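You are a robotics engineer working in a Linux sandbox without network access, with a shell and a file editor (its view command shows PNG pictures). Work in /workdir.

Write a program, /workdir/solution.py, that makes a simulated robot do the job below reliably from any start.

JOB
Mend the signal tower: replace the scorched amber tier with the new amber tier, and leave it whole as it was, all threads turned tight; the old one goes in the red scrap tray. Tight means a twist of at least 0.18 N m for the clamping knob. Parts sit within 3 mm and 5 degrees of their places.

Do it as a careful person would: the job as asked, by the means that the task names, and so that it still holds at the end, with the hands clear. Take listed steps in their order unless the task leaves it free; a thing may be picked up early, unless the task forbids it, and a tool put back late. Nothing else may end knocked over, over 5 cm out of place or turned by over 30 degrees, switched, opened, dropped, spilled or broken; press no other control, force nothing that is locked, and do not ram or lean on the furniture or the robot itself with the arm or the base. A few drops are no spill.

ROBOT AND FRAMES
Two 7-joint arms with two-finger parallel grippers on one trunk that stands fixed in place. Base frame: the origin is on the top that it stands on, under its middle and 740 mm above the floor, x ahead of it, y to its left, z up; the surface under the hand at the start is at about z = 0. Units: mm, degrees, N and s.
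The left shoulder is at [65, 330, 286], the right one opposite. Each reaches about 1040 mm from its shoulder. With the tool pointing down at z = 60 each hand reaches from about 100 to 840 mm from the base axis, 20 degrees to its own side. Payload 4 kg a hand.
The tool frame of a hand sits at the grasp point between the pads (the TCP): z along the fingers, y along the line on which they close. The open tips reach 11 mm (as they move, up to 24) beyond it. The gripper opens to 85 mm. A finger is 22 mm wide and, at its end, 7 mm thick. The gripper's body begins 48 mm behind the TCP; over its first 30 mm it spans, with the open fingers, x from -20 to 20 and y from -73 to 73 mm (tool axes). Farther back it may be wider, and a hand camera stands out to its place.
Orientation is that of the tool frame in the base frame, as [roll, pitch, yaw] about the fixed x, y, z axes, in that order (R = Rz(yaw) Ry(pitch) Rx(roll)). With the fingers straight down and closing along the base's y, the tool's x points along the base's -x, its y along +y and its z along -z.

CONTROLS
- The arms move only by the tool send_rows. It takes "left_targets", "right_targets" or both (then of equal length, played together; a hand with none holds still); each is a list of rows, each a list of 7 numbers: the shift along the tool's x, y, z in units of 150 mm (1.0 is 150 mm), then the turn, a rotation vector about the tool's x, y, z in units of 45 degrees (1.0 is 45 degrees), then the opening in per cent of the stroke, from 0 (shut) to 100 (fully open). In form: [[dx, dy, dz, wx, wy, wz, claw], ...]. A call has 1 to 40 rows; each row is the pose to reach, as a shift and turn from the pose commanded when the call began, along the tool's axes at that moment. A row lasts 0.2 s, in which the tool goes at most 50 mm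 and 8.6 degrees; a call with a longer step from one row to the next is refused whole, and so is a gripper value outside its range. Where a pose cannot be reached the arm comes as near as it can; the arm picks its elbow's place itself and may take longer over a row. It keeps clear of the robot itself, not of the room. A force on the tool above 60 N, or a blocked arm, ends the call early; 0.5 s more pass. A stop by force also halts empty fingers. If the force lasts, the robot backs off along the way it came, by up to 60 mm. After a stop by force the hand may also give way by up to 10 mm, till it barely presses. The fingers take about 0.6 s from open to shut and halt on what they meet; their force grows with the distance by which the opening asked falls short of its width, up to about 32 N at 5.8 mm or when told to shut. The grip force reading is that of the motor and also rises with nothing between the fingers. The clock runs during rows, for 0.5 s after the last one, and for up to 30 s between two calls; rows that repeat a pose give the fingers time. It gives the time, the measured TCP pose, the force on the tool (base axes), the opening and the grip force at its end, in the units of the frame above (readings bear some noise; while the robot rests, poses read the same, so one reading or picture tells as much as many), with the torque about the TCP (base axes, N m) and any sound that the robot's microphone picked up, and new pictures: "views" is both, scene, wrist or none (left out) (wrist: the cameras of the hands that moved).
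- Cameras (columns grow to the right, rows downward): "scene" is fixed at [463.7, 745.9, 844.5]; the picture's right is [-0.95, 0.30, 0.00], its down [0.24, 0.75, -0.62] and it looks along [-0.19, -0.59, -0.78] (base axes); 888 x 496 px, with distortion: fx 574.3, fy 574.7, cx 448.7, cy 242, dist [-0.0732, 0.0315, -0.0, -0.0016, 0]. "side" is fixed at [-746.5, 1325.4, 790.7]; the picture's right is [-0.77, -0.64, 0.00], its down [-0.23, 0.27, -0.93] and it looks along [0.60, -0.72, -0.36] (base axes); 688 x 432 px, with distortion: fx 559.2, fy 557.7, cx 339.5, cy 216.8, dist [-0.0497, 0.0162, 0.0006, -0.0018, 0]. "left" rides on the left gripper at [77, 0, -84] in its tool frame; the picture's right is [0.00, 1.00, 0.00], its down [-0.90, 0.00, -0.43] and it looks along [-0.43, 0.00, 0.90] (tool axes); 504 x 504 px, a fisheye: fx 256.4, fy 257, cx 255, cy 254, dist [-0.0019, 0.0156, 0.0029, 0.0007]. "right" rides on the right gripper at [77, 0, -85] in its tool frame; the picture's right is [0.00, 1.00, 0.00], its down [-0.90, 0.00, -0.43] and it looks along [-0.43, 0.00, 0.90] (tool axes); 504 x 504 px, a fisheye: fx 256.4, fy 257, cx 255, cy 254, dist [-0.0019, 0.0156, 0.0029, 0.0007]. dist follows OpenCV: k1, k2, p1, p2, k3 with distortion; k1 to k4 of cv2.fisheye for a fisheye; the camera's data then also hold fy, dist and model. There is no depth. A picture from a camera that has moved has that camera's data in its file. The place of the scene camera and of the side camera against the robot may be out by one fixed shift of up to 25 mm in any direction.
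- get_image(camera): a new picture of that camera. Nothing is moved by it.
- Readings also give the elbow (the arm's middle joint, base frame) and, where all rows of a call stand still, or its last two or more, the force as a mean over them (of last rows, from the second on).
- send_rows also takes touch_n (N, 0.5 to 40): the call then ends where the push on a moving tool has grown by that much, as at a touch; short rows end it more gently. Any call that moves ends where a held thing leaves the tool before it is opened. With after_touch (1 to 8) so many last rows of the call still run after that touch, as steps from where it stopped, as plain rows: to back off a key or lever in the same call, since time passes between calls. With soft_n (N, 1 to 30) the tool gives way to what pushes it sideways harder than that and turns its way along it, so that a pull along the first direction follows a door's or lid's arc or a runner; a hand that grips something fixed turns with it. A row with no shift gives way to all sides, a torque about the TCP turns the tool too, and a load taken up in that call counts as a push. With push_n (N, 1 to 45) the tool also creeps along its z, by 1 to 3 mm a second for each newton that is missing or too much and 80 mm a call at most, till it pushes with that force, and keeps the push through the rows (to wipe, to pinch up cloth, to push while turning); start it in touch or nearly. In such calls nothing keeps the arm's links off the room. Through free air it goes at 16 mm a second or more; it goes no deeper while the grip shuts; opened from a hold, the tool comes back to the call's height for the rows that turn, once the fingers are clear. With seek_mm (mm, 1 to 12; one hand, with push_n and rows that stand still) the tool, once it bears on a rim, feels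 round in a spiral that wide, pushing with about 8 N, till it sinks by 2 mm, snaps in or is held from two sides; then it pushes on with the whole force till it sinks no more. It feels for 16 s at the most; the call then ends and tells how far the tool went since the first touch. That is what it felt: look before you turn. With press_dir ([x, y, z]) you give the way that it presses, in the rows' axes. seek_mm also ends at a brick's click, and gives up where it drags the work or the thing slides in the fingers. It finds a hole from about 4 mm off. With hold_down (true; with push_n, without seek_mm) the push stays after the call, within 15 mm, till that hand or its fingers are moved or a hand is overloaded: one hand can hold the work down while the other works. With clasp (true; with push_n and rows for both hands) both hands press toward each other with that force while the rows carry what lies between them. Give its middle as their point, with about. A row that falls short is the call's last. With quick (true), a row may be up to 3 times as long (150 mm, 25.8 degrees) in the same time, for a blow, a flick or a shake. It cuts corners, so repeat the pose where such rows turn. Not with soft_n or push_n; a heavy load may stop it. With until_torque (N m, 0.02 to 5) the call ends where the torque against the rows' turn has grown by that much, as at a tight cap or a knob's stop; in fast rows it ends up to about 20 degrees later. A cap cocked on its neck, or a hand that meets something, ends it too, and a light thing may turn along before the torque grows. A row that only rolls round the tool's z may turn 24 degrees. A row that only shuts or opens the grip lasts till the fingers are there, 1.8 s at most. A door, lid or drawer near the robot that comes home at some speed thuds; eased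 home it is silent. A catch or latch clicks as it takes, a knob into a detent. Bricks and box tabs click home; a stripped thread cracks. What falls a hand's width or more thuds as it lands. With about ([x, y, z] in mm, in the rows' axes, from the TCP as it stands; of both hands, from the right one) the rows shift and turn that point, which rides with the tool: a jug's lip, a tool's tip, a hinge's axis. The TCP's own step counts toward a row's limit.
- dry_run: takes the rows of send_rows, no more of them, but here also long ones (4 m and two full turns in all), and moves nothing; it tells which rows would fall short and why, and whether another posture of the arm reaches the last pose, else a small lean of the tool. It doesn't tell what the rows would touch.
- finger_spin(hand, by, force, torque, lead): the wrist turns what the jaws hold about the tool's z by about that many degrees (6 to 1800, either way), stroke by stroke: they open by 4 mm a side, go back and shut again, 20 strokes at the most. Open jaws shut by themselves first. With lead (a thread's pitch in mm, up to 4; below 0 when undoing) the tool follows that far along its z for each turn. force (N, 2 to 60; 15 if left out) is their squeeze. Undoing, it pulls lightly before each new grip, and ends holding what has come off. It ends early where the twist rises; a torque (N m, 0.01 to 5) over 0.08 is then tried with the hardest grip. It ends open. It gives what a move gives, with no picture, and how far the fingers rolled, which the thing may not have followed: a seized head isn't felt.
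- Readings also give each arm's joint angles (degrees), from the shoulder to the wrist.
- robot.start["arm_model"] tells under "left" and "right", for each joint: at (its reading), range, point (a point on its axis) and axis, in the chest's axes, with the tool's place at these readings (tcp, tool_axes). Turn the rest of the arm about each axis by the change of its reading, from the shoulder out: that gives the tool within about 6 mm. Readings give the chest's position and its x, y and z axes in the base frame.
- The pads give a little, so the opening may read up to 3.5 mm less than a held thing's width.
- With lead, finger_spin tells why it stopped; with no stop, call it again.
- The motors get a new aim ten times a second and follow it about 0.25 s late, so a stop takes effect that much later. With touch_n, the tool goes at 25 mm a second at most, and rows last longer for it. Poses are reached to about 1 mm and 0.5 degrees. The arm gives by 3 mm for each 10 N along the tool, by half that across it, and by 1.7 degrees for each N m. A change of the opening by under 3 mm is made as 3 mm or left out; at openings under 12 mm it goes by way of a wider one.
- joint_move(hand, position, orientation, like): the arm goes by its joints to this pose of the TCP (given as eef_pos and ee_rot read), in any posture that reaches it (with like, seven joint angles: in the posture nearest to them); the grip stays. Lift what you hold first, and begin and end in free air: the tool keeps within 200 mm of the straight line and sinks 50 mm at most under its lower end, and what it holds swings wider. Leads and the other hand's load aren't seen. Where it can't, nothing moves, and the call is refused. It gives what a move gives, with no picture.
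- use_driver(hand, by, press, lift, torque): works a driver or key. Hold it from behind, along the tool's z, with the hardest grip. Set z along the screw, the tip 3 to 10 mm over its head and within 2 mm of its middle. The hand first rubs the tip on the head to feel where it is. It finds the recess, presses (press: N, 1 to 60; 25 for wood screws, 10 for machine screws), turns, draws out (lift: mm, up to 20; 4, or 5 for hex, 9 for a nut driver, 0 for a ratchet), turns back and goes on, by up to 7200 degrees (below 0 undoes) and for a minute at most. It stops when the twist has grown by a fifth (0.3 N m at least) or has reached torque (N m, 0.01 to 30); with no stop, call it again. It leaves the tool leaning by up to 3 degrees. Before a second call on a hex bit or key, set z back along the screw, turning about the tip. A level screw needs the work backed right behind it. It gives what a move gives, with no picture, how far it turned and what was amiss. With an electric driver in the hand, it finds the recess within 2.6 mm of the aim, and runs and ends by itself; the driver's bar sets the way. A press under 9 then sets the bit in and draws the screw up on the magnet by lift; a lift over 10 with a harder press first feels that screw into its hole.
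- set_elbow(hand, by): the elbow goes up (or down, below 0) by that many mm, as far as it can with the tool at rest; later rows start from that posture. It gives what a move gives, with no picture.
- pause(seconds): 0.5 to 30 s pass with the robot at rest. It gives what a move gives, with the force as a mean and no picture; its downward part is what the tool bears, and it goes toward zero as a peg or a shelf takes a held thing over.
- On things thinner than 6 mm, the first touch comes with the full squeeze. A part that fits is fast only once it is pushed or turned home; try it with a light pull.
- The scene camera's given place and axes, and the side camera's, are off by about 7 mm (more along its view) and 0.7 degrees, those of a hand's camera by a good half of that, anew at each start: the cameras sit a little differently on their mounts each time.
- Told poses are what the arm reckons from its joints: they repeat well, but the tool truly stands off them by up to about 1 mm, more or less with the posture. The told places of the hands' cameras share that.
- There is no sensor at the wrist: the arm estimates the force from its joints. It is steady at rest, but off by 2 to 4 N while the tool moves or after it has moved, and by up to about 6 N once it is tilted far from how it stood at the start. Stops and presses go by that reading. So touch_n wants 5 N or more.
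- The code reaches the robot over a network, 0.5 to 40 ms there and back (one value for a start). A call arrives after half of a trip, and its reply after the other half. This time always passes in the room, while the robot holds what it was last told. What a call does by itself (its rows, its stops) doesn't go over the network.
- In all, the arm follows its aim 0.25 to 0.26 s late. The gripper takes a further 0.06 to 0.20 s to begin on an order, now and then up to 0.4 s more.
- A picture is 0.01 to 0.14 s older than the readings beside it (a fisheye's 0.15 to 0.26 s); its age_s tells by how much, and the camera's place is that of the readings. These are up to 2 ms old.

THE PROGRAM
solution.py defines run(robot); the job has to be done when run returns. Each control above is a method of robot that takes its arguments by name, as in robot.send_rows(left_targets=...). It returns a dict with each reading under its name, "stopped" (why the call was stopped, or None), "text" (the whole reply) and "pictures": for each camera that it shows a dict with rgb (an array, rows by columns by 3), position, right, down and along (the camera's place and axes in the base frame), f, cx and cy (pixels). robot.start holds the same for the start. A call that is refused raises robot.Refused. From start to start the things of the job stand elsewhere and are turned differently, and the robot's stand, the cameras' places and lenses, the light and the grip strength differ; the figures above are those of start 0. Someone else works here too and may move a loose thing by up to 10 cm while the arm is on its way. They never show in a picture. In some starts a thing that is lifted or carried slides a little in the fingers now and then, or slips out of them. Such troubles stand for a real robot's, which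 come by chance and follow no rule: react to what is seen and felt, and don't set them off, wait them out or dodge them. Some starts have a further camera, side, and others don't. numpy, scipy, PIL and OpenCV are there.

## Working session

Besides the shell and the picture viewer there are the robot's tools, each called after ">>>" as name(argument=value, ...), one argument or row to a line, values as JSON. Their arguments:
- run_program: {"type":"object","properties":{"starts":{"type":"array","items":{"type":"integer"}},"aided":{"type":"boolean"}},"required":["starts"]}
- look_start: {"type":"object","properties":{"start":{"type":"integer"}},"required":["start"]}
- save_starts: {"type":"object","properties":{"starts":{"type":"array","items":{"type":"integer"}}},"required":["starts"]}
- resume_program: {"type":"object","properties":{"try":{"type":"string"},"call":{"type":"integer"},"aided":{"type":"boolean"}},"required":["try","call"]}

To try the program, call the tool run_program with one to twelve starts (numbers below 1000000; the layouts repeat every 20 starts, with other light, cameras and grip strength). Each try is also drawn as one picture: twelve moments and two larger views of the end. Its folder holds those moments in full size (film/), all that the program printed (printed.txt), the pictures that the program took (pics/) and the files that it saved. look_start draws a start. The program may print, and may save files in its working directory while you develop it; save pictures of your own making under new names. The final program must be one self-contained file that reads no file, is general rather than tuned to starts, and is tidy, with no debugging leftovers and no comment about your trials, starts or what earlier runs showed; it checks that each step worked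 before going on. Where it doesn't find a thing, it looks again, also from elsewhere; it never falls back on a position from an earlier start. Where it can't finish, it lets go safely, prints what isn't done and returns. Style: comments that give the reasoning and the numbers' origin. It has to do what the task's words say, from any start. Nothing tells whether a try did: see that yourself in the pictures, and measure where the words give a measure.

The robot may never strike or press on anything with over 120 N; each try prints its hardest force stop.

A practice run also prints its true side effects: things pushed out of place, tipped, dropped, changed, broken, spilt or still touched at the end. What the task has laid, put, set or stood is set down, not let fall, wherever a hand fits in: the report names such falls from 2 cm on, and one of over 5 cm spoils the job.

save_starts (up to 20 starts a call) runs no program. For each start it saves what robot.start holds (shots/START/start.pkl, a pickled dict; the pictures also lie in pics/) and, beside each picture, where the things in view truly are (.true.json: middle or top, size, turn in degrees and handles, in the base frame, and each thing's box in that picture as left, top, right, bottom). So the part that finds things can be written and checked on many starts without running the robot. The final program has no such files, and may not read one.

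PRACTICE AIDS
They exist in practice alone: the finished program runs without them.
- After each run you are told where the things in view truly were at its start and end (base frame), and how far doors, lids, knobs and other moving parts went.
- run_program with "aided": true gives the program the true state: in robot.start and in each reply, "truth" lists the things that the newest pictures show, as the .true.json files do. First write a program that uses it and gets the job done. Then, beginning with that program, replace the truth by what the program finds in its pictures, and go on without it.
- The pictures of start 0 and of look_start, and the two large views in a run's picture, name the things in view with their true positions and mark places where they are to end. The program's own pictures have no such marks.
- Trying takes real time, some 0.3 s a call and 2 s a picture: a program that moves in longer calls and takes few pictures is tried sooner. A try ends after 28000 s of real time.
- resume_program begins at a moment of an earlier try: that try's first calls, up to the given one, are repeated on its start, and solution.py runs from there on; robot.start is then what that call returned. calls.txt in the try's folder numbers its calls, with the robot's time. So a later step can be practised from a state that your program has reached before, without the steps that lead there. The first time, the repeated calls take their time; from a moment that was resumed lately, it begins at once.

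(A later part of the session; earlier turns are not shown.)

```bash
cd /workdir; ls runs; ls runs/011_start9015 | head -30; cat runs/011_start9015/log.txt
```

```text
002_start0
003_start0
004_start0
005_start0
006_start1
006_start2
006_start3
006_start4
007_start1
007_start12
007_start18
007_start2
007_start3
007_start6
008_start10016
008_start1005
008_start11017
008_start12019
008_start2007
008_start3008
008_start4009
008_start5010
008_start6011
008_start7013
008_start8014
008_start9015
009_start10016
009_start1005
009_start3008
009_start9015
010_start1005
010_start3008
011_start10016
011_start11017
011_start12019
011_start20000
011_start20101
011_start20202
011_start20303
011_start20404
011_start4009
011_start6011
011_start8014
011_start9015
001_lookouts.pkl
002_lookouts.pkl
003_survey.pkl
004_survey.pkl
005_survey.pkl
006_survey.pkl
007_survey.pkl
008_views.pkl
009_reach_tower.pkl
010_set_down.pkl
011_set_down.pkl
012_lower.pkl
013_set_down.pkl
014_set_down.pkl
015_lower.pkl
016_views.pkl
017_views.pkl
018_reach_tower.pkl
019_set_down.pkl
020_set_down.pkl
021_lower.pkl
022_views.pkl
023_views.pkl
024_reach_tower.pkl
025_set_down.pkl
026_set_down.pkl
027_lower.pkl
028_views.pkl
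029_views.pkl
030_reach_tower.pkl
[27s #2] tower [365.  176.5   0. ] 2
   cal clampi [363.7 176.7 166.5] err [-1.3 -3.3  7. ] mount [0.0, -2.33, 5.44, 0.1, 0.0, 0.0] rod [363.7 176.4]
   cal clampi [361.7 181.8 162.2] err [-3.3  1.8  2.7] mount [1.12, -5.51, 4.72, 0.19, -0.13, -0.1] rod [364.5 180.3]
   cal clampi [363.3 181.9 158.3] err [-1.7  1.9 -1.2] mount [1.63, -5.66, 4.71, 0.2, -0.26, -0.06] rod [364.7 180.5]
   cal clampi [364.4 171.1 170.7] err [-0.6 -8.9 11.2] mount [1.12, -4.59, 5.67, 0.3, 0.05, -0.11] rod [364.2 179.5]
   cal clampi [363.8 180.5 160.3] err [-1.2  0.5  0.8] mount [1.52, -4.59, 5.64, 0.35, -0.08, -0.1] rod [364.2 179.8]
[48s #7] survey tray [365. 370.   0.] 0 new [330.6  42.2   0. ] err [-0.4  0.2  0. ]
[56s #8] found clamping knob [364.8 179.9 159.7] err [-0.2 -0.1  0.2]
   cal clampi [363.4 180.4 159. ] err [-1.6  0.4 -0.5] mount [1.76, -4.89, 5.31, 0.25, -0.17, -0.1] rod [364.2 179.9]
   spin 128.6 [364.6 180.3 191.5] 46.0 -770.0 None 30.003491005891835
   spin 200.7 [364.2 180.4 195. ] 46.0 -720.0 None 30.000000000000004
   spin 270.5 [365.  181.1 202.7] 32.0 -720.0 it has come off its thread and is still held 29.79895276469958
[274s #9] took clamping knob 32.0 [82.8, 54.4, 111.6, 113.5, -49.3, 92.6, -171.2]
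   plan clampi [440.  55.   0.] (-90, np.float64(0.0))
   stock [365. 370.] []
   hand [279s #10] [440.2  53.3 191.7] err [ 0.2 -1.7 -1.8] rel [  0.5  -1.6 -33.5] w 32.0
   hand [283s #11] [439.5  55.3  55. ] err [ 0.5 -1.7 -1.5] rel [  0.4  -1.8 -33.7] w 32.0
   go {'step': 5, 'touch_n': 8} to [439.1  57.1  28.7] at [439.3  56.9  32.2] F [1.4, -0.5, 2.0] T [0.08, 0.18, 0.06] stopped in row 12 (left hand): the force on the to
   hand [287s #12] [440.4  70.7  12.7] err [ 0.4 13.7 12.2] rel [  1.1  13.9 -19.5] w 32.0
clamping knob: something is under it
   plan clampi [440.  55.   0.] (-90, np.float64(0.0))
   stock [365. 370.] []
   hand [291s #13] [440.1  53.  191.1] err [ 0.1 -2.  -1.4] rel [  0.3  -1.7 -33.8] w 32.0
   hand [295s #14] [440.4  54.8  55.4] err [ 0.4 -1.2 -1.1] rel [  0.5  -1.8 -33.2] w 32.0
   go {'step': 5, 'touch_n': 8} to [439.9  56.6  28.2] at [440.6  56.2  32.2] F [0.9, -0.5, 4.3] T [0.11, 0.25, 0.06] stopped in row 13 (left hand): the force on the to
   hand [299s #15] [440.3  54.5  -0.6] err [-0.7 -1.5 -1.1] rel [ -0.2  -1.6 -32.8] w 32.0
   plan clampi [440.3  54.5   0. ] (-90, 0.0)
[304s #16] found clamping knob [440.7  56.3   0. ] err [-0.3  0.3 -0.5]
   cal buzzer [364.2 179.6 144.3] err [-0.8 -0.4  0.3] mount [1.74, -4.8, 5.27, 0.32, -0.16, -0.11] rod [364.2 179.8]
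[307s #17] found buzzer [364.2 179.6 144.3] err [-0.8 -0.4  0.3]
   cal buzzer [364.7 179.2 144. ] err [-0.3 -0.8  0. ] mount [1.45, -5.24, 5.27, 0.19, -0.05, -0.1] rod [364.4 179.8]
[317s #18] took buzzer 56.0 [88.2, 28.7, 88.4, 113.6, -30.8, 68.5, -78.1]
   plan buzzer [240.  90.   0.] (-90, np.float64(0.0))
   stock [360. 370.] []
   hand [320s #19] [239.   89.9 202.4] err [-0.  -1.1  0.4] rel [  0.1  -0.4 -23.2] w 56.0
   hand [323s #20] [240.   89.8  55.1] err [ 0.  -1.2  0.1] rel [ -0.2  -0.6 -23. ] w 56.0
   go {'step': 5, 'touch_n': 8} to [240.2  90.4  18. ] at [239.7  90.9  23.3] F [0.8, -2.0, 3.1] T [0.09, 0.12, 0.11] stopped in row 13 (left hand): the force on the to
   hand [328s #21] [239.6  90.    0.3] err [-0.4 -1.   0.3] rel [  0.1   0.1 -22.9] w 56.0
   plan buzzer [239.6  90.    0. ] (-90, 0.0)
[333s #22] found buzzer [238.8  91.6   0. ] err [-0.2  0.6  0. ]
   cal red ti [364.2 179.7 107.4] err [-0.8 -0.3 -0.6] mount [1.41, -5.32, 5.28, 0.14, -0.03, -0.09] rod [364.3 179.8]
[336s #23] found red tier [364.2 179.7 107.4] err [-0.8 -0.3 -0.6]
   cal red ti [364.  179.2 108.2] err [-1.  -0.8  0.2] mount [1.61, -5.72, 5.39, -0.02, -0.08, -0.1] rod [364.3 179.7]
[347s #24] took red tier 56.0 [88.0, 27.2, 86.8, 113.6, -29.5, 67.8, -79.2]
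   plan red ti [410. -30.   0.] (-90, np.float64(0.0))
   stock [365. 370.] []
   hand [351s #25] [411.  -29.7 198.7] err [-0.  -0.7 -0.3] rel [  0.2  -0.8 -26.7] w 56.0
   hand [355s #26] [410.3 -30.9  55.1] err [0.3 0.1 0.1] rel [  0.   -0.4 -26.7] w 56.0
   go {'step': 5, 'touch_n': 8} to [410.3 -30.5  21.7] at [410.4 -30.8  27.3] F [1.4, 1.4, 2.8] T [-0.22, 0.29, 0.06] stopped in row 13 (left hand): the force on the to
   hand [360s #27] [410.7 -31.3   0.5] err [ 0.7 -0.3  0.5] rel [  0.2  -0.4 -26.7] w 56.0
   plan red ti [410.7 -31.3   0. ] (-90, 0.0)
[365s #28] found red tier [409.8 -30.5   0. ] err [-0.2  0.5  0. ]
   cal scorch [365.  179.4  71.1] err [-0.  -0.6 -0.9] mount [1.86, -5.63, 5.37, 0.03, -0.19, -0.04] rod [364.4 179.7]
[369s #29] found scorched amber tier [365.  179.4  71.1] err [-0.  -0.6 -0.9]
   cal scorch [365.  179.4  72. ] err [-0.  -0.6  0. ] mount [1.6, -5.79, 5.41, -0.02, -0.09, -0.04] rod [364.4 179.7]
[380s #30] took scorched amber tier 56.0 [92.3, 55.5, 82.1, 97.4, -13.8, 82.6, -97.7]
   stock [365. 370.] []
   plan scorch [365. 370.   4.] (-60, np.float64(42.0))
   stock [365. 370.] []
   hand [386s #32] [364.4 370.6 200. ] err [-0.6 -0.4 -0. ] rel [ -0.5   0.1 -25.3] w 56.0
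   hand [390s #33] [364.9 370.8  55. ] err [-0.1 -0.2 -0. ] rel [ -0.6   0.1 -25.5] w 56.0
   go {'step': 5, 'touch_n': 8} to [365.5 370.7  24.5] at [365.7 370.6  29.7] F [1.8, -1.1, 1.1] T [-0.01, 0.22, 0.15] stopped in row 12 (left hand): the force on the to
   hand [395s #34] [365.2 370.8   4.3] err [ 0.2 -0.2  0.3] rel [ -0.5   0.2 -25.4] w 56.0
   plan scorch [365.2 370.8   4. ] (-60, 42)
[400s #35] found scorched amber tier [365.3 371.    4. ] err [0.3 0.  0. ]
   plan new am [330.8  41.3   0. ] (-70, 42)
[404s #36] found new amber tier [331.3  41.9   0. ] err [ 0.3 -0.1  0. ]
   plan new am [331.3  41.9   0. ] (-70, 42)
[419s #38] took new amber tier 54.0 [84.0, 62.3, 74.6, 68.6, -24.9, 113.2, -123.5]
   hand [422s #39] [363.3 180.2 199.9] err [-0.7 -0.8 -0.1] rel [ -0.3  -0.  -25. ] w 54.0
   hand [424s #40] [365.1 179.2 177.6] err [ 0.1 -0.8  0.6] rel [ -0.4  -0.3 -24.8] w 54.0
   hand [426s #41] [364.3 179.7 176.8] err [-0.7 -0.3 -0.2] rel [ -0.1  -0.1 -24.7] w 54.0
   go {'step': 5, 'touch_n': 8} to [364.4 179.8  91.5] at [364.7 179.9  97.1] F [2.0, -1.4, -1.1] T [0.03, 0.29, 0.2] stopped in row 2 (left hand): the force on the too
   hand [433s #42] [364.5 179.8  72.5] err [-0.5 -0.2  0.5] rel [ -0.2  -0.1 -24.8] w 54.0
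   cal new am [364.7 179.8  71.1] err [-0.3 -0.2 -0.9] mount [1.67, -5.84, 5.41, -0.04, -0.12, -0.02] rod [364.4 179.7]
[437s #43] found new amber tier [364.7 179.8  71.1] err [-0.3 -0.2 -0.9]
   plan red ti [409.8 -30.5   0. ] (-90, 0.0)
[441s #44] found red tier [409.7 -30.5   0. ] err [-0.3  0.5  0. ]
   plan red ti [409.7 -30.5   0. ] (-90, 0.0)
[455s #46] took red tier 56.0 [82.9, 43.4, 69.6, 83.4, -40.6, 80.9, -102.3]
   hand [458s #47] [364.7 179.4 198.1] err [-0.3 -0.6  0.1] rel [  0.5  -0.5 -26.8] w 56.0
   hand [460s #48] [364.4 179.5 176.9] err [-0.6 -0.5 -0.1] rel [  0.2  -0.3 -27. ] w 56.0
   go {'step': 5, 'touch_n': 8} to [364.2 179.8 129.9] at [364.2 180.2 135.2] F [1.0, 0.4, 2.0] T [-0.23, 0.32, 0.17] stopped in row 15 (left hand): the force on the to
   hand [465s #49] [363.9 179.5 108.1] err [-1.1 -0.5  0.1] rel [ -0.4  -0.5 -27.1] w 56.0
   cal red ti [364.5 179.6 107.2] err [-0.5 -0.4 -0.8] mount [1.67, -5.87, 5.42, -0.06, -0.12, -0.02] rod [364.4 179.7]
[470s #50] found red tier [364.5 179.6 107.2] err [-0.5 -0.4 -0.8]
   plan buzzer [238.5  89.3   0. ] (-90, 0.0)
[472s #51] found buzzer [238.2  90.9   0. ] err [-0.8 -0.1  0. ]
   plan buzzer [238.2  90.9   0. ] (-90, 0.0)
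[487s #53] took buzzer 56.0 [125.8, 24.3, 97.4, 120.0, -26.9, 65.7, -105.9]
   hand [490s #54] [363.7 179.1 204. ] err [-0.3 -0.9  0. ] rel [ -0.    0.1 -22.1] w 55.6
   hand [492s #55] [363.9 180.2 177. ] err [-0.1 -0.8 -0. ] rel [  0.1   0.6 -22. ] w 55.6
   hand [494s #56] [364.6 178.6 176.8] err [-0.4 -0.4 -0.2] rel [  0.1   0.1 -22. ] w 55.6
   hand [496s #57] [365.2 179.9 176.7] err [ 0.2 -0.1 -0.3] rel [  0.2   0.4 -22. ] w 55.6
   go {'step': 5, 'touch_n': 8} to [363.5 179.7 161.5] at [364.1 179.7 166.1] F [0.7, -0.2, 3.4] T [-0.12, 0.15, 0.15] stopped in row 8 (left hand): the force on the too
   hand [500s #58] [364.4 179.9 144. ] err [-0.6 -0.1  0. ] rel [  0.4   0.4 -22.1] w 55.6
   cal buzzer [364.1 179.8 143.3] err [ 0.1 -0.2 -0.7] mount [1.66, -5.87, 5.42, -0.07, -0.12, -0.0] rod [364.4 179.7]
[504s #59] found buzzer [364.1 179.8 143.3] err [ 0.1 -0.2 -0.7]
   plan clampi [441.   56.2   0. ] (-90, 0.0)
[508s #60] found clamping knob [441.3  55.5   0. ] err [ 0.3 -0.5 -0.5]
   plan clampi [441.3  55.5   0. ] (-90, 0.0)
[522s #62] took clamping knob 32.0 [74.6, 37.8, 66.9, 90.1, -35.6, 76.2, -93.1]
   hand [524s #63] [364.4 179.  197.2] err [-0.6 -0.  -0.3] TILT 2 rel [  0.4   0.2 -26.9] w 32.0
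   hand [526s #64] [364.6 179.  176.5] err [-0.4 -1.  -1. ] rel [  0.2  -0.6 -27.6] w 32.0
   hand [528s #65] [364.2 179.6 177.1] err [-0.8 -1.4 -0.4] rel [  0.1  -0.8 -27.8] w 32.0
   go {'step': 5, 'touch_n': 8} to [364.1 180.4 182.9] at [364.5 179.7 192.8] F [1.0, -0.9, 2.1] T [-0.06, 0.13, 0.2] stopped in row 5 (left hand): the force on the too
   hand [531s #66] [364.8 179.7 165.5] err [-0.2 -0.3  0. ] rel [  0.3  -0.  -27.3] w 31.6
   go {'push_n': 5} to [364.5 179.7 192.8] at [365.4 181.7 192.2] F [3.3, 7.3, 4.0] T [-0.13, 0.36, 0.19] 
   go {'step': 1.5, 'touch_n': 12} to [365.4 181.7 199.2] at [365.4 181.7 192.2] F [0.8, 0.9, 2.4] T [-0.25, 0.15, 0.15] stopped in row 5 (left hand): the force on the too
   spin 600.6 [365.  180.8 190.7] 46.8 770.0 None -359.707854527919
   spin 663.9 [365.5 180.1 188. ] 46.8 800.0 None -439.8041887816913
   spin 715.2 [364.8 181.3 187.9] 46.8 398.0 the twist at the wrist rose to the torque asked for -250.71256591106737
[723s #67] found clamping knob [365.  180.4 160.3] err [-0.   0.4  0.8]
The tower is mended, and the scorched tier is in the tray.
cpu 28.271831023
```

```bash
cd /workdir; cat sol.py | sed -n 1,480p
```

```text
"""Mend the signal tower: swap the scorched amber tier for the new one.

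The tower is a stack on a fixed threaded rod, clamped by a knob. The left hand
unscrews the knob, parks knob, buzzer and red tier on the table, sets the
scorched tier into the scrap tray, threads the new tier and the parked parts
back on and tightens the knob. It is guided by its own camera: every part is a
turned shape, so its edges are circles of known size that can be fitted to a
picture. Each part is looked for again after every move, and the move is
repeated until the part is seen where it belongs.

Units are mm, degrees, N and N m; places are in the base frame. The "foot" of a
part is the middle of its underside.
"""
import cv2
import numpy as np
from scipy.optimize import least_squares
from scipy.spatial.transform import Rotation

UP = np.array([0.0, 0.0, 1.0])
SHOULDER = np.array([60.0, 330.0, 286.0])   # left shoulder, from the arm model
UPPER_ARM, FOREARM, WRIST = 421.0, 314.0, 309.5   # link lengths, the same source

# Sizes of the work, measured in the hand camera's pictures.
ROD_TIP = 167.0
PLATE_RADIUS = 72.0                 # half the diagonal of the tower's square plate
TRAY_HALF = np.array([75.0, 65.0])  # half the tray's outer length and width
TRAY_WALL, TRAY_RIM, TRAY_FLOOR = 6.0, 30.0, 4.0

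CARRY = 225.0       # TCP height at which a held part passes 30 mm over the rod
HIGH = 380.0        # TCP height from which the camera takes in the whole work area
HOME_YAW = -90.0    # leaves the last joint room to turn either way at the tower
TIGHT = 0.4         # twice the twist asked for, as the wrist only estimates it
TRIES = 10          # for each move of a part

# Places that the hand looks from when it seeks something; between them they
# show all of the table that the left arm reaches.
LOOKOUTS = [(340, 170), (340, 300), (340, 20), (400, 440), (200, -80), (460, -100)]

# The table as a grid of 5 mm cells.
CELL = 5.0
CELLS = np.stack(np.meshgrid(np.arange(-50, 751, CELL), np.arange(-350, 801, CELL), 0.0,
                             indexing='ij'), -1)[:, :, 0]


class Trouble(Exception):
    """A step went wrong in a way that another try may put right."""


class OutOfReach(Trouble):
    """The arm did not get to a pose, or would not."""


class Unfinished(Exception):
    """The job cannot go on."""


def unit(v):
    return v / (np.linalg.norm(v, axis=-1, keepdims=True) + 1e-9)


def turn(rotvec):
    return Rotation.from_rotvec(rotvec, degrees=True).as_matrix()


def at(place, z):
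    return np.array([place[0], place[1], z], float)


def apart(a, b):
    """Distance between places as seen from above."""
    return np.linalg.norm(np.asarray(a)[..., :2] - np.asarray(b)[..., :2], axis=-1)


def attitude(yaw, lean):
    """Tool axes with the fingers down and the wrist leaning toward the direction yaw."""
    return Rotation.from_euler('ZY', [yaw, lean], degrees=True).as_matrix() * [-1, 1, -1]


def bearing(place):
    return np.degrees(np.arctan2(place[1] - SHOULDER[1], place[0] - SHOULDER[0]))


def ring(count):
    angles = np.arange(count) * 2 * np.pi / count
    return np.c_[np.cos(angles), np.sin(angles), np.zeros(count)]


# ---------------------------------------------------------------- the parts

DARK, MID, BRIGHT = -1, 0, 1    # tone of a face, against the table's grey


class Shape:
    """A turned shape, as points along its circular edges.

    The profile runs from the middle of the underside round to the middle of
    the top, as (radius, height, tone of the face that follows).
    """

    def __init__(self, profile, least_likeness, least_support):
        corners = np.array(profile, float)
        self.radius, self.height = corners[:, :2].max(0)
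        self.least_likeness, self.least_support = least_likeness, least_support
        slopes = unit(np.diff(corners[:, :2], axis=0))
        points, tangents, normals, tones = [], [], [], []
        for i in range(1, len(corners) - 1):
            radius, height = corners[i, :2]
            for out in ring(max(12, int(48 * radius / self.radius))):
                points.append(radius * out + height * UP)
                tangents.append(np.cross(UP, out))
                normals.append([out * rise - UP * run for run, rise in slopes[i - 1:i + 1]])
                tones.append(corners[i - 1:i + 1, 2])
        self.points, self.tangents, self.normals, self.tones = map(
            np.array, (points, tangents, normals, tones))


# A tier has a coloured wall between two black bands and a black top with two
# gold contact rings. The buzzer is grey, with a bevel and a dark bore. Of the
# black knob only the head shows from above. The two limits are what a match
# has to score; fewer edges show on the plain grey and the plain black part.
TIER = Shape([(0, 0, DARK), (27.8, 0.6, DARK), (27.8, 4, MID), (27.8, 31.6, DARK),
              (27.85, 35.7, DARK), (21.15, 35.7, BRIGHT), (19, 35.7, DARK),
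              (14.1, 35.7, BRIGHT), (12, 35.7, DARK), (0, 35.7, DARK)], 0.6, 0.5)
BUZZER = Shape([(0, 0, MID), (28, 0, MID), (28, 13, MID), (26.2, 15.8, MID),
                (5.25, 15.8, DARK), (0, 12, DARK)], 0.4, 0.38)
KNOB = Shape([(0, 11.3, DARK), (16, 11.3, DARK), (16, 22, DARK), (14.2, 25, DARK),
              (0, 25, DARK)], 0.45, 0.3)


class Part:
    """A loose part of the tower.

    seat is the height of its foot on the tower, and hold the height of the TCP
    over its foot in the grip: as low as the fingertips, which reach 20 to 24 mm
    beyond the TCP, can go without meeting what it stands on.
    """

    def __init__(self, name, shape, colour, seat, hold, lean=0.0):
        self.name, self.shape, self.colour = name, shape, colour
        self.seat, self.hold, self.lean = seat, hold, lean
        self.foot = None    # where it was last seen or put


# ---------------------------------------------------------------- seeing

class View:
    """One picture of the hand camera, and what can be measured in it."""

    def __init__(self, picture, hand, mount):
        self.told_eye = np.array(picture['position'])
        self.told_axes = np.c_[picture['right'], picture['down'], picture['along']]
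        self.focal = np.array([picture['f'], picture['fy']])
        self.centre = np.array([picture['cx'], picture['cy']])
        self.bend = [*picture['dist'][::-1], 1]
        self.tool, self.tool_axes, self.gap = hand.place, hand.axes, hand.width
        self.set_mount(mount)

        rgb = picture['rgb'].astype(np.float32)
        self.size = np.array(rgb.shape[1::-1])
        self.rgb = cv2.GaussianBlur(rgb, (0, 0), 0.7)
        # Most of the picture above the fingers is table, which serves as grey.
        self.grey = np.median(rgb[40:280, 90:-90].reshape(-1, 3), 0)
        # Gradients of the logarithm are the same in light and in shade.
        soft = cv2.GaussianBlur(np.log(rgb + 20), (0, 0), 1.0)
        gx, gy = (cv2.Sobel(soft, -1, dx, 1 - dx, scale=1 / 8) for dx in (1, 0))
        xx, yy, xy = (cv2.GaussianBlur(a.mean(2), (0, 0), 0.8) for a in (gx * gx, gy * gy, gx * gy))
        self.rough = cv2.dilate(np.sqrt(xx + yy), np.ones((3, 3)))
        # The direction of each edge as a doubled angle; it fades to nothing
        # under 2 % a pixel, which is the level of grain and soft shadows.
        self.grain = np.dstack([xx - yy, 2 * xy]) / (xx + yy + 0.02 ** 2)[..., None]

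    def set_mount(self, mount):
        """Correct the told camera pose by a shift and a turn in its own axes."""
        self.eye = self.told_eye + self.told_axes @ mount[:3]
        self.axes = self.told_axes @ turn(mount[3:])

    def pixels(self, points):
        """Project through the fisheye lens."""
        local = (points - self.eye) @ self.axes
        off_axis = np.hypot(local[..., 0], local[..., 1]) + 1e-9
        angle = np.arctan2(off_axis, local[..., 2])
        scale = angle * np.polyval(self.bend, angle ** 2) / off_axis
        return local[..., :2] * scale[..., None] * self.focal + self.centre

    def shows(self, points, pixels):
        """Which points lie in the lens's circle and off the gripper's image."""
        seen = (np.all((pixels > 5) & (pixels < self.size - 6), -1)
                & (np.linalg.norm(pixels - self.centre, axis=-1) < 0.52 * self.size[0]))
        eye = (self.eye - self.tool) @ self.tool_axes
        ray = (points - self.eye) @ self.tool_axes
        tip = np.interp(self.gap, [32, 56, 85], [24, 20, 11])
        for face in (12, -12):      # the two flat faces of the 22 mm wide fingers
            share = (face - eye[0]) / np.minimum(ray[..., 0], -1e-6)
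            y, z = eye[1] + share * ray[..., 1], eye[2] + share * ray[..., 2]
            seen &= (z > tip + 2) | ((np.abs(y) < self.gap / 2 - 2) & (z > -42))
        return seen

    def lookup(self, image, pixels):
        index = np.clip(np.rint(pixels), 0, self.size - 1).astype(int)
        return image[index[..., 1], index[..., 0]]

    def sample(self, image, points):
        """An image's values at these points, and which of them are in view."""
        pixels = self.pixels(points)
        return self.lookup(image, pixels), self.shows(points, pixels)

    def outline(self, shape, foot, stride=1):
        """The edge points of an upright shape in the picture: pixel, direction
        across the edge, sign of the change of tone that way, and visibility."""
        points = foot[..., None, :] + shape.points[::stride]
        facing = np.einsum('...ik,ijk->...ij', unit(self.eye - points), shape.normals[::stride]) > 0.08
        pixels = self.pixels(points)
        along = unit(self.pixels(points + 0.5 * shape.tangents[::stride]) - pixels)
        tones = facing * shape.tones[::stride]      # past a hidden face lies the table
        return (pixels, along[..., ::-1] * [1, -1], np.sign(tones[..., 1] - tones[..., 0]),
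                facing.any(-1) & self.shows(points, pixels))

    def likeness(self, shape, feet):
        """For each foot, how well the picture's edges run along the shape's (-1 to 1)."""
        scores = []
        for batch in np.array_split(feet, len(feet) // 2000 + 1):
            pixels, across, _, seen = self.outline(shape, batch, stride=2)
            nx, ny = across[..., 0], across[..., 1]
            grain = self.lookup(self.grain, pixels)
            agree = grain[..., 0] * (nx * nx - ny * ny) + grain[..., 1] * 2 * nx * ny
            scores.append((agree * seen).sum(-1) / np.maximum(seen.sum(-1), 0.3 * seen.shape[-1]))
        return np.concatenate(scores)

    def edges(self, shape, foot, reach):
        """Seek each visible edge point within so many pixels across its edge."""
        pixels, across, rise, seen = self.outline(shape, foot)
        steps = np.arange(-reach - 1, reach + 1.01, 0.5)
        lines = (pixels[:, None] + steps[:, None] * across[:, None]).astype(np.float32)
        colour = cv2.remap(self.rgb, lines, None, cv2.INTER_CUBIC)
        change = colour[:, 2:] - colour[:, :-2]
        # Where the tones tell which side is brighter, only that sign counts;
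        # red and green carry the contrast of gold, amber and red against black.
        strength = np.where(rise[:, None] == 0, np.sqrt((change ** 2).mean(-1)),
                            rise[:, None] * (change @ [0.6, 0.4, 0]))
        before, here, after = strength[:, :-2], strength[:, 1:-1], strength[:, 2:]
        steps = steps[2:-2]
        merit = (((here >= before) & (here > after)) * np.sqrt(np.maximum(here, 0))
                 * np.exp(-0.5 * (steps / reach) ** 2))
        best = np.arange(len(merit)), merit.argmax(1)
        a, b, c = before[best], here[best], after[best]
        weight = np.clip((b - 1.5) / 4, 0, 1) * (merit[best] > 0)   # grain makes about 1.5 levels
        shift = (weight > 0) * (steps[best[1]] + 0.25 * (a - c) / np.minimum(a - 2 * b + c, -1e-6))
        return shape.points[seen], (pixels + shift[:, None] * across)[seen], across[seen], weight[seen]

    def fit(self, shape, foot, free):
        """Pull the shape onto the picture's edges by shifts along the free axes.

        Gives the foot and its support: the share of edge points that are met.
        """
        start = foot
        for reach in (4, 3, 2, 2):
            points, found, across, weight = self.edges(shape, foot, reach)

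            def misfit(place):
                return ((self.pixels(place + points) - found) * across).sum(-1)

            for _ in range(3):
                error = misfit(foot)
                slope = np.stack([(misfit(foot + 0.01 * axis) - error) / 0.01 for axis in free], 1)
                trusted = slope.T * weight / (1 + (4 * error / reach) ** 2)
                # A weak spring to the start steadies what the edges leave open.
                foot = foot - free.T @ np.linalg.solve(trusted @ slope + 0.1 * np.eye(len(free)),
                                                       trusted @ error + 0.1 * free @ (foot - start))
        return foot, (weight * (np.abs(misfit(foot)) < 0.8)).sum() / max(len(weight), 20)

    def has_colour(self, part, foot):
        """Whether nothing in the picture speaks against this part's colours."""
        shape, out = part.shape, ring(36)
        top, seen = self.sample(self.rgb, foot + 0.6 * shape.radius * out + shape.height * UP)
        if seen.sum() < 8:
            return False
        tone = np.median(top[seen, 2]) / self.grey[2]     # in blue, where gold is dark too
        if part.colour == 'grey':
            return tone > 0.55      # the hand's shadow takes it down to 0.7
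        if part.colour == 'black':
            return tone < 0.8       # glare takes it up to 0.65
        points = foot + shape.radius * out + shape.height / 2 * UP
        wall, seen = self.sample(self.rgb, points)
        seen &= (unit(self.eye - points) * out).sum(1) > 0.15
        if seen.sum() < 4:      # seen from straight above
            return True
        red, green, blue = np.median(wall[seen], 0) / self.grey
        # Amber's green lies about halfway between its blue and its red; red's is level with its blue.
        return red > 1.1 * blue and (green - blue > 0.2 * (red - blue)) == (part.colour == 'amber')

    def match(self, part, feet, free):
        """The best of these feet that passes as the part once it is fitted, or None."""
        if not len(feet):
            return None
        scores = self.likeness(part.shape, feet)
        passed = []
        for _ in range(4):
            best = scores.argmax()
            if scores[best] < part.shape.least_likeness:
                break
            foot, support = self.fit(part.shape, feet[best], free)
            if support > part.shape.least_support and self.has_colour(part, foot):
                passed.append((scores[best] + support, tuple(foot)))
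            scores[apart(feet, feet[best]) < 15] = -1
        return np.array(max(passed)[1]) if passed else None


ANY_WAY, LEVEL = np.eye(3), np.eye(3)[:2]   # the axes along which a fit may shift


def around(place, x, y, z, step):
    """A grid of places within these distances of a place."""
    spans = [np.arange(-(span // step), span // step + 1) * step for span in (x, y, z)]
    return place + np.stack(np.meshgrid(*spans), -1).reshape(-1, 3)


class Tray:
    """The scrap tray: a red rectangle on the table."""

    def __init__(self, middle, angle):
        self.middle, self.angle = middle, angle

    def outside(self, places):
        """How far places lie outside its outline (below 0: inside)."""
        local = ((places - self.middle) @ turn(self.angle * UP))[..., :2]
        return (np.abs(local) - TRAY_HALF).max(-1)

    @staticmethod
    def seen_in(view):
        # Only cells of its footprint look red both at table and at rim height.
        red, seen = True, True
        for z in (0, TRAY_RIM):
            colour, shown = view.sample(view.rgb, CELLS + z * UP)
            colour = colour / view.grey
            red, seen = red & (colour[..., 0] > 1.5 * colour[..., 1:].max(-1)), seen & shown
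        votes = np.where(seen, np.where(red, 1, -0.5), 0).astype(np.float32)
        patch = CELLS[:49, :49]
        best = (0.5, None)      # half of it has to show; a tier in it hides a sixth
        for angle in range(0, 180, 6):
            distance = Tray(patch[24, 24], angle).outside(patch)
            inside, border = distance < 0, (distance > 5) & (distance < 20)
            score = cv2.filter2D(votes, -1, (inside / inside.sum()).astype(np.float32),
                                 borderType=cv2.BORDER_CONSTANT)
            score -= cv2.filter2D(np.maximum(votes, 0), -1, (border / border.sum()).astype(np.float32),
                                  borderType=cv2.BORDER_CONSTANT)
            if score.max() > best[0]:
                best = score.max(), Tray(CELLS.reshape(-1, 3)[score.argmax()], angle)
        return best[1]


# ---------------------------------------------------------------- moving

class Hand:
    """One hand, moved by place, yaw and lean.

    Rows are reckoned from the measured pose, so that a short last move takes
    out the millimetre by which a long one may miss.
    """

    def __init__(self, robot, side):
        self.robot, self.side, self.reply = robot, side, robot.start
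        self.yaw, self.lean, self.opening = 0.0, 0.0, 85.0
        self.load = None    # the part that it holds

    @property
    def place(self):
        return np.array(self.reply[self.side + '_eef_pos'])

    @property
    def axes(self):
        return Rotation.from_euler('xyz', self.reply[self.side + '_ee_rot'], degrees=True).as_matrix()

    @property
    def width(self):
        return self.reply[self.side + '_gripper_width']

    def pose(self):
        """Measured place, yaw and lean; the yaw counts on past half turns."""
        axes = self.axes
        yaw = np.degrees(np.arctan2(-axes[0, 1], axes[1, 1]))
        yaw += 360 * np.round((self.yaw - yaw) / 360)
        return np.r_[self.place, yaw, np.degrees(np.arctan2(axes[2, 0], -axes[2, 2]))]

    def note(self, reply):
        """Take in a reply's readings and check that the load is still there."""
        self.reply = reply
        if self.load and self.width < 2 * self.load.shape.radius - 10:
            self.load = None
            raise Trouble('it is not between the fingers')
        return reply['stopped']

    def path(self, goals, step):
        """Poses through these goals, step mm and at most step / 5.3 degrees apart."""
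        poses = [self.pose()]
        for goal in goals:
            change = goal - poses[-1]
            count = max(np.linalg.norm(change[:3]) / step, np.linalg.norm(change[3:]) / max(7.5, step / 5.3))
            poses.extend(np.linspace(poses[-1], goal, int(count) + 2)[1:])
        return poses[1:]

    def rows(self, poses):
        place, axes = self.place, self.axes
        rows = [[*(pose[:3] - place) @ axes / 150,
                 *Rotation.from_matrix(axes.T @ attitude(*pose[3:])).as_rotvec(degrees=True) / 45,
                 100 * self.opening / 85] for pose in poses]
        return {self.side + '_targets': np.array(rows).tolist()}

    def go(self, place, yaw=None, lean=None, step=40, **options):
        """Move in a straight line. Tells whether a touch_n ended the move."""
        goal = np.r_[place, self.yaw if yaw is None else yaw, self.lean if lean is None else lean]
        while True:
            poses = self.path([goal], step)
            stretch = poses[:22]    # less than half a turn
            self.yaw, self.lean = stretch[-1][3:]
            stopped = self.note(self.robot.send_rows(**self.rows(stretch), **options))
            if stopped and 'touch_n' in options:
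                return True
            miss = self.pose() - stretch[-1]
            if stopped or np.linalg.norm(miss[:3]) > 6 or np.linalg.norm(miss[3:]) > 3:
                self.yaw, self.lean = self.pose()[3:]
                raise Trouble(stopped) if stopped else OutOfReach('the arm fell short')
            if len(stretch) == len(poses):
                return False

    def rise(self, z=CARRY):
        if self.place[2] < z - 3:
            self.go(at(self.place, z), step=25)

    def travel(self, place, yaw, lean):
        """Go over everything on the table to a place at carrying height or above."""
        self.rise()
        self.go(place, yaw, lean)

    def reaches(self, place, yaw, lean):
        """Whether the arm can go up, across and down to this pose."""
        goals = [np.r_[at(self.place, max(CARRY, self.place[2])), self.yaw, self.lean],
                 np.r_[at(place, max(CARRY, place[2])), yaw, lean], np.r_[place, yaw, lean]]
        return 'every row is in reach' in self.robot.dry_run(**self.rows(self.path(goals, 90)))['text']

    def grip(self, opening):
        self.opening = opening
        self.note(self.robot.send_rows(**{self.side + '_targets': [[0] * 6 + [100 * opening / 85]]}))

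    def release(self):
        self.load = None
        self.grip(min(self.width + 20, 85))

    def spin(self, **options):
        """finger_spin, after which the last joint tells how the wrist is wound."""
        stopped = self.note(self.robot.finger_spin(hand=self.side, **options))
        self.yaw = bearing(self.place) - 180 - self.reply[self.side + '_joint angles'][6]
        self.yaw, self.opening = self.pose()[3], self.width
        return stopped

    def straighten(self, place):
        """Go high over a place by the joints, into the posture with the elbow
        straight up and the wrist wound for HOME_YAW."""
        self.rise(HIGH - 50)
        place = at(place, HIGH)
        wrist = place + WRIST * UP - SHOULDER
        span = np.linalg.norm(wrist)
        elbow = np.degrees(np.arccos((span ** 2 - UPPER_ARM ** 2 - FOREARM ** 2) / (2 * UPPER_ARM * FOREARM)))
        shoulder = np.degrees(np.arccos(wrist[2] / span) - np.arccos(
            (span ** 2 + UPPER_ARM ** 2 - FOREARM ** 2) / (2 * UPPER_ARM * span)))
        like = [-bearing(place), shoulder, 0, elbow, 0, 180 - shoulder - elbow, bearing(place) - 180 - HOME_YAW]
        reply = self.robot.joint_move(hand=self.side, position=place.tolist(),
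                                      orientation=[180, 0, HOME_YAW + 180], like=np.array(like).tolist())
        self.yaw, self.lean = HOME_YAW, 0.0
        self.note(reply)


def hand_spheres(opening):
    """Balls (x, y, z, radius in the tool frame) that cover the hand: fingertips,
    finger links, gripper body, wrist, and the camera with its bracket."""
    balls = [(0, side * (opening / 2 + out), z, radius) for side in (-1, 1)
             for out, z, radius in ((5, 8, 12), (5, -8, 12), (12, -28, 15))]
    balls += [(0, y, -65, 21) for y in (-53, -26, 0, 26, 53)]
    balls += [(0, 0, z, 46) for z in range(-115, -320, -40)]
    return np.array(balls + [(85, 0, -100, 28), (65, 25, -165, 28), (65, -25, -165, 28)])
```

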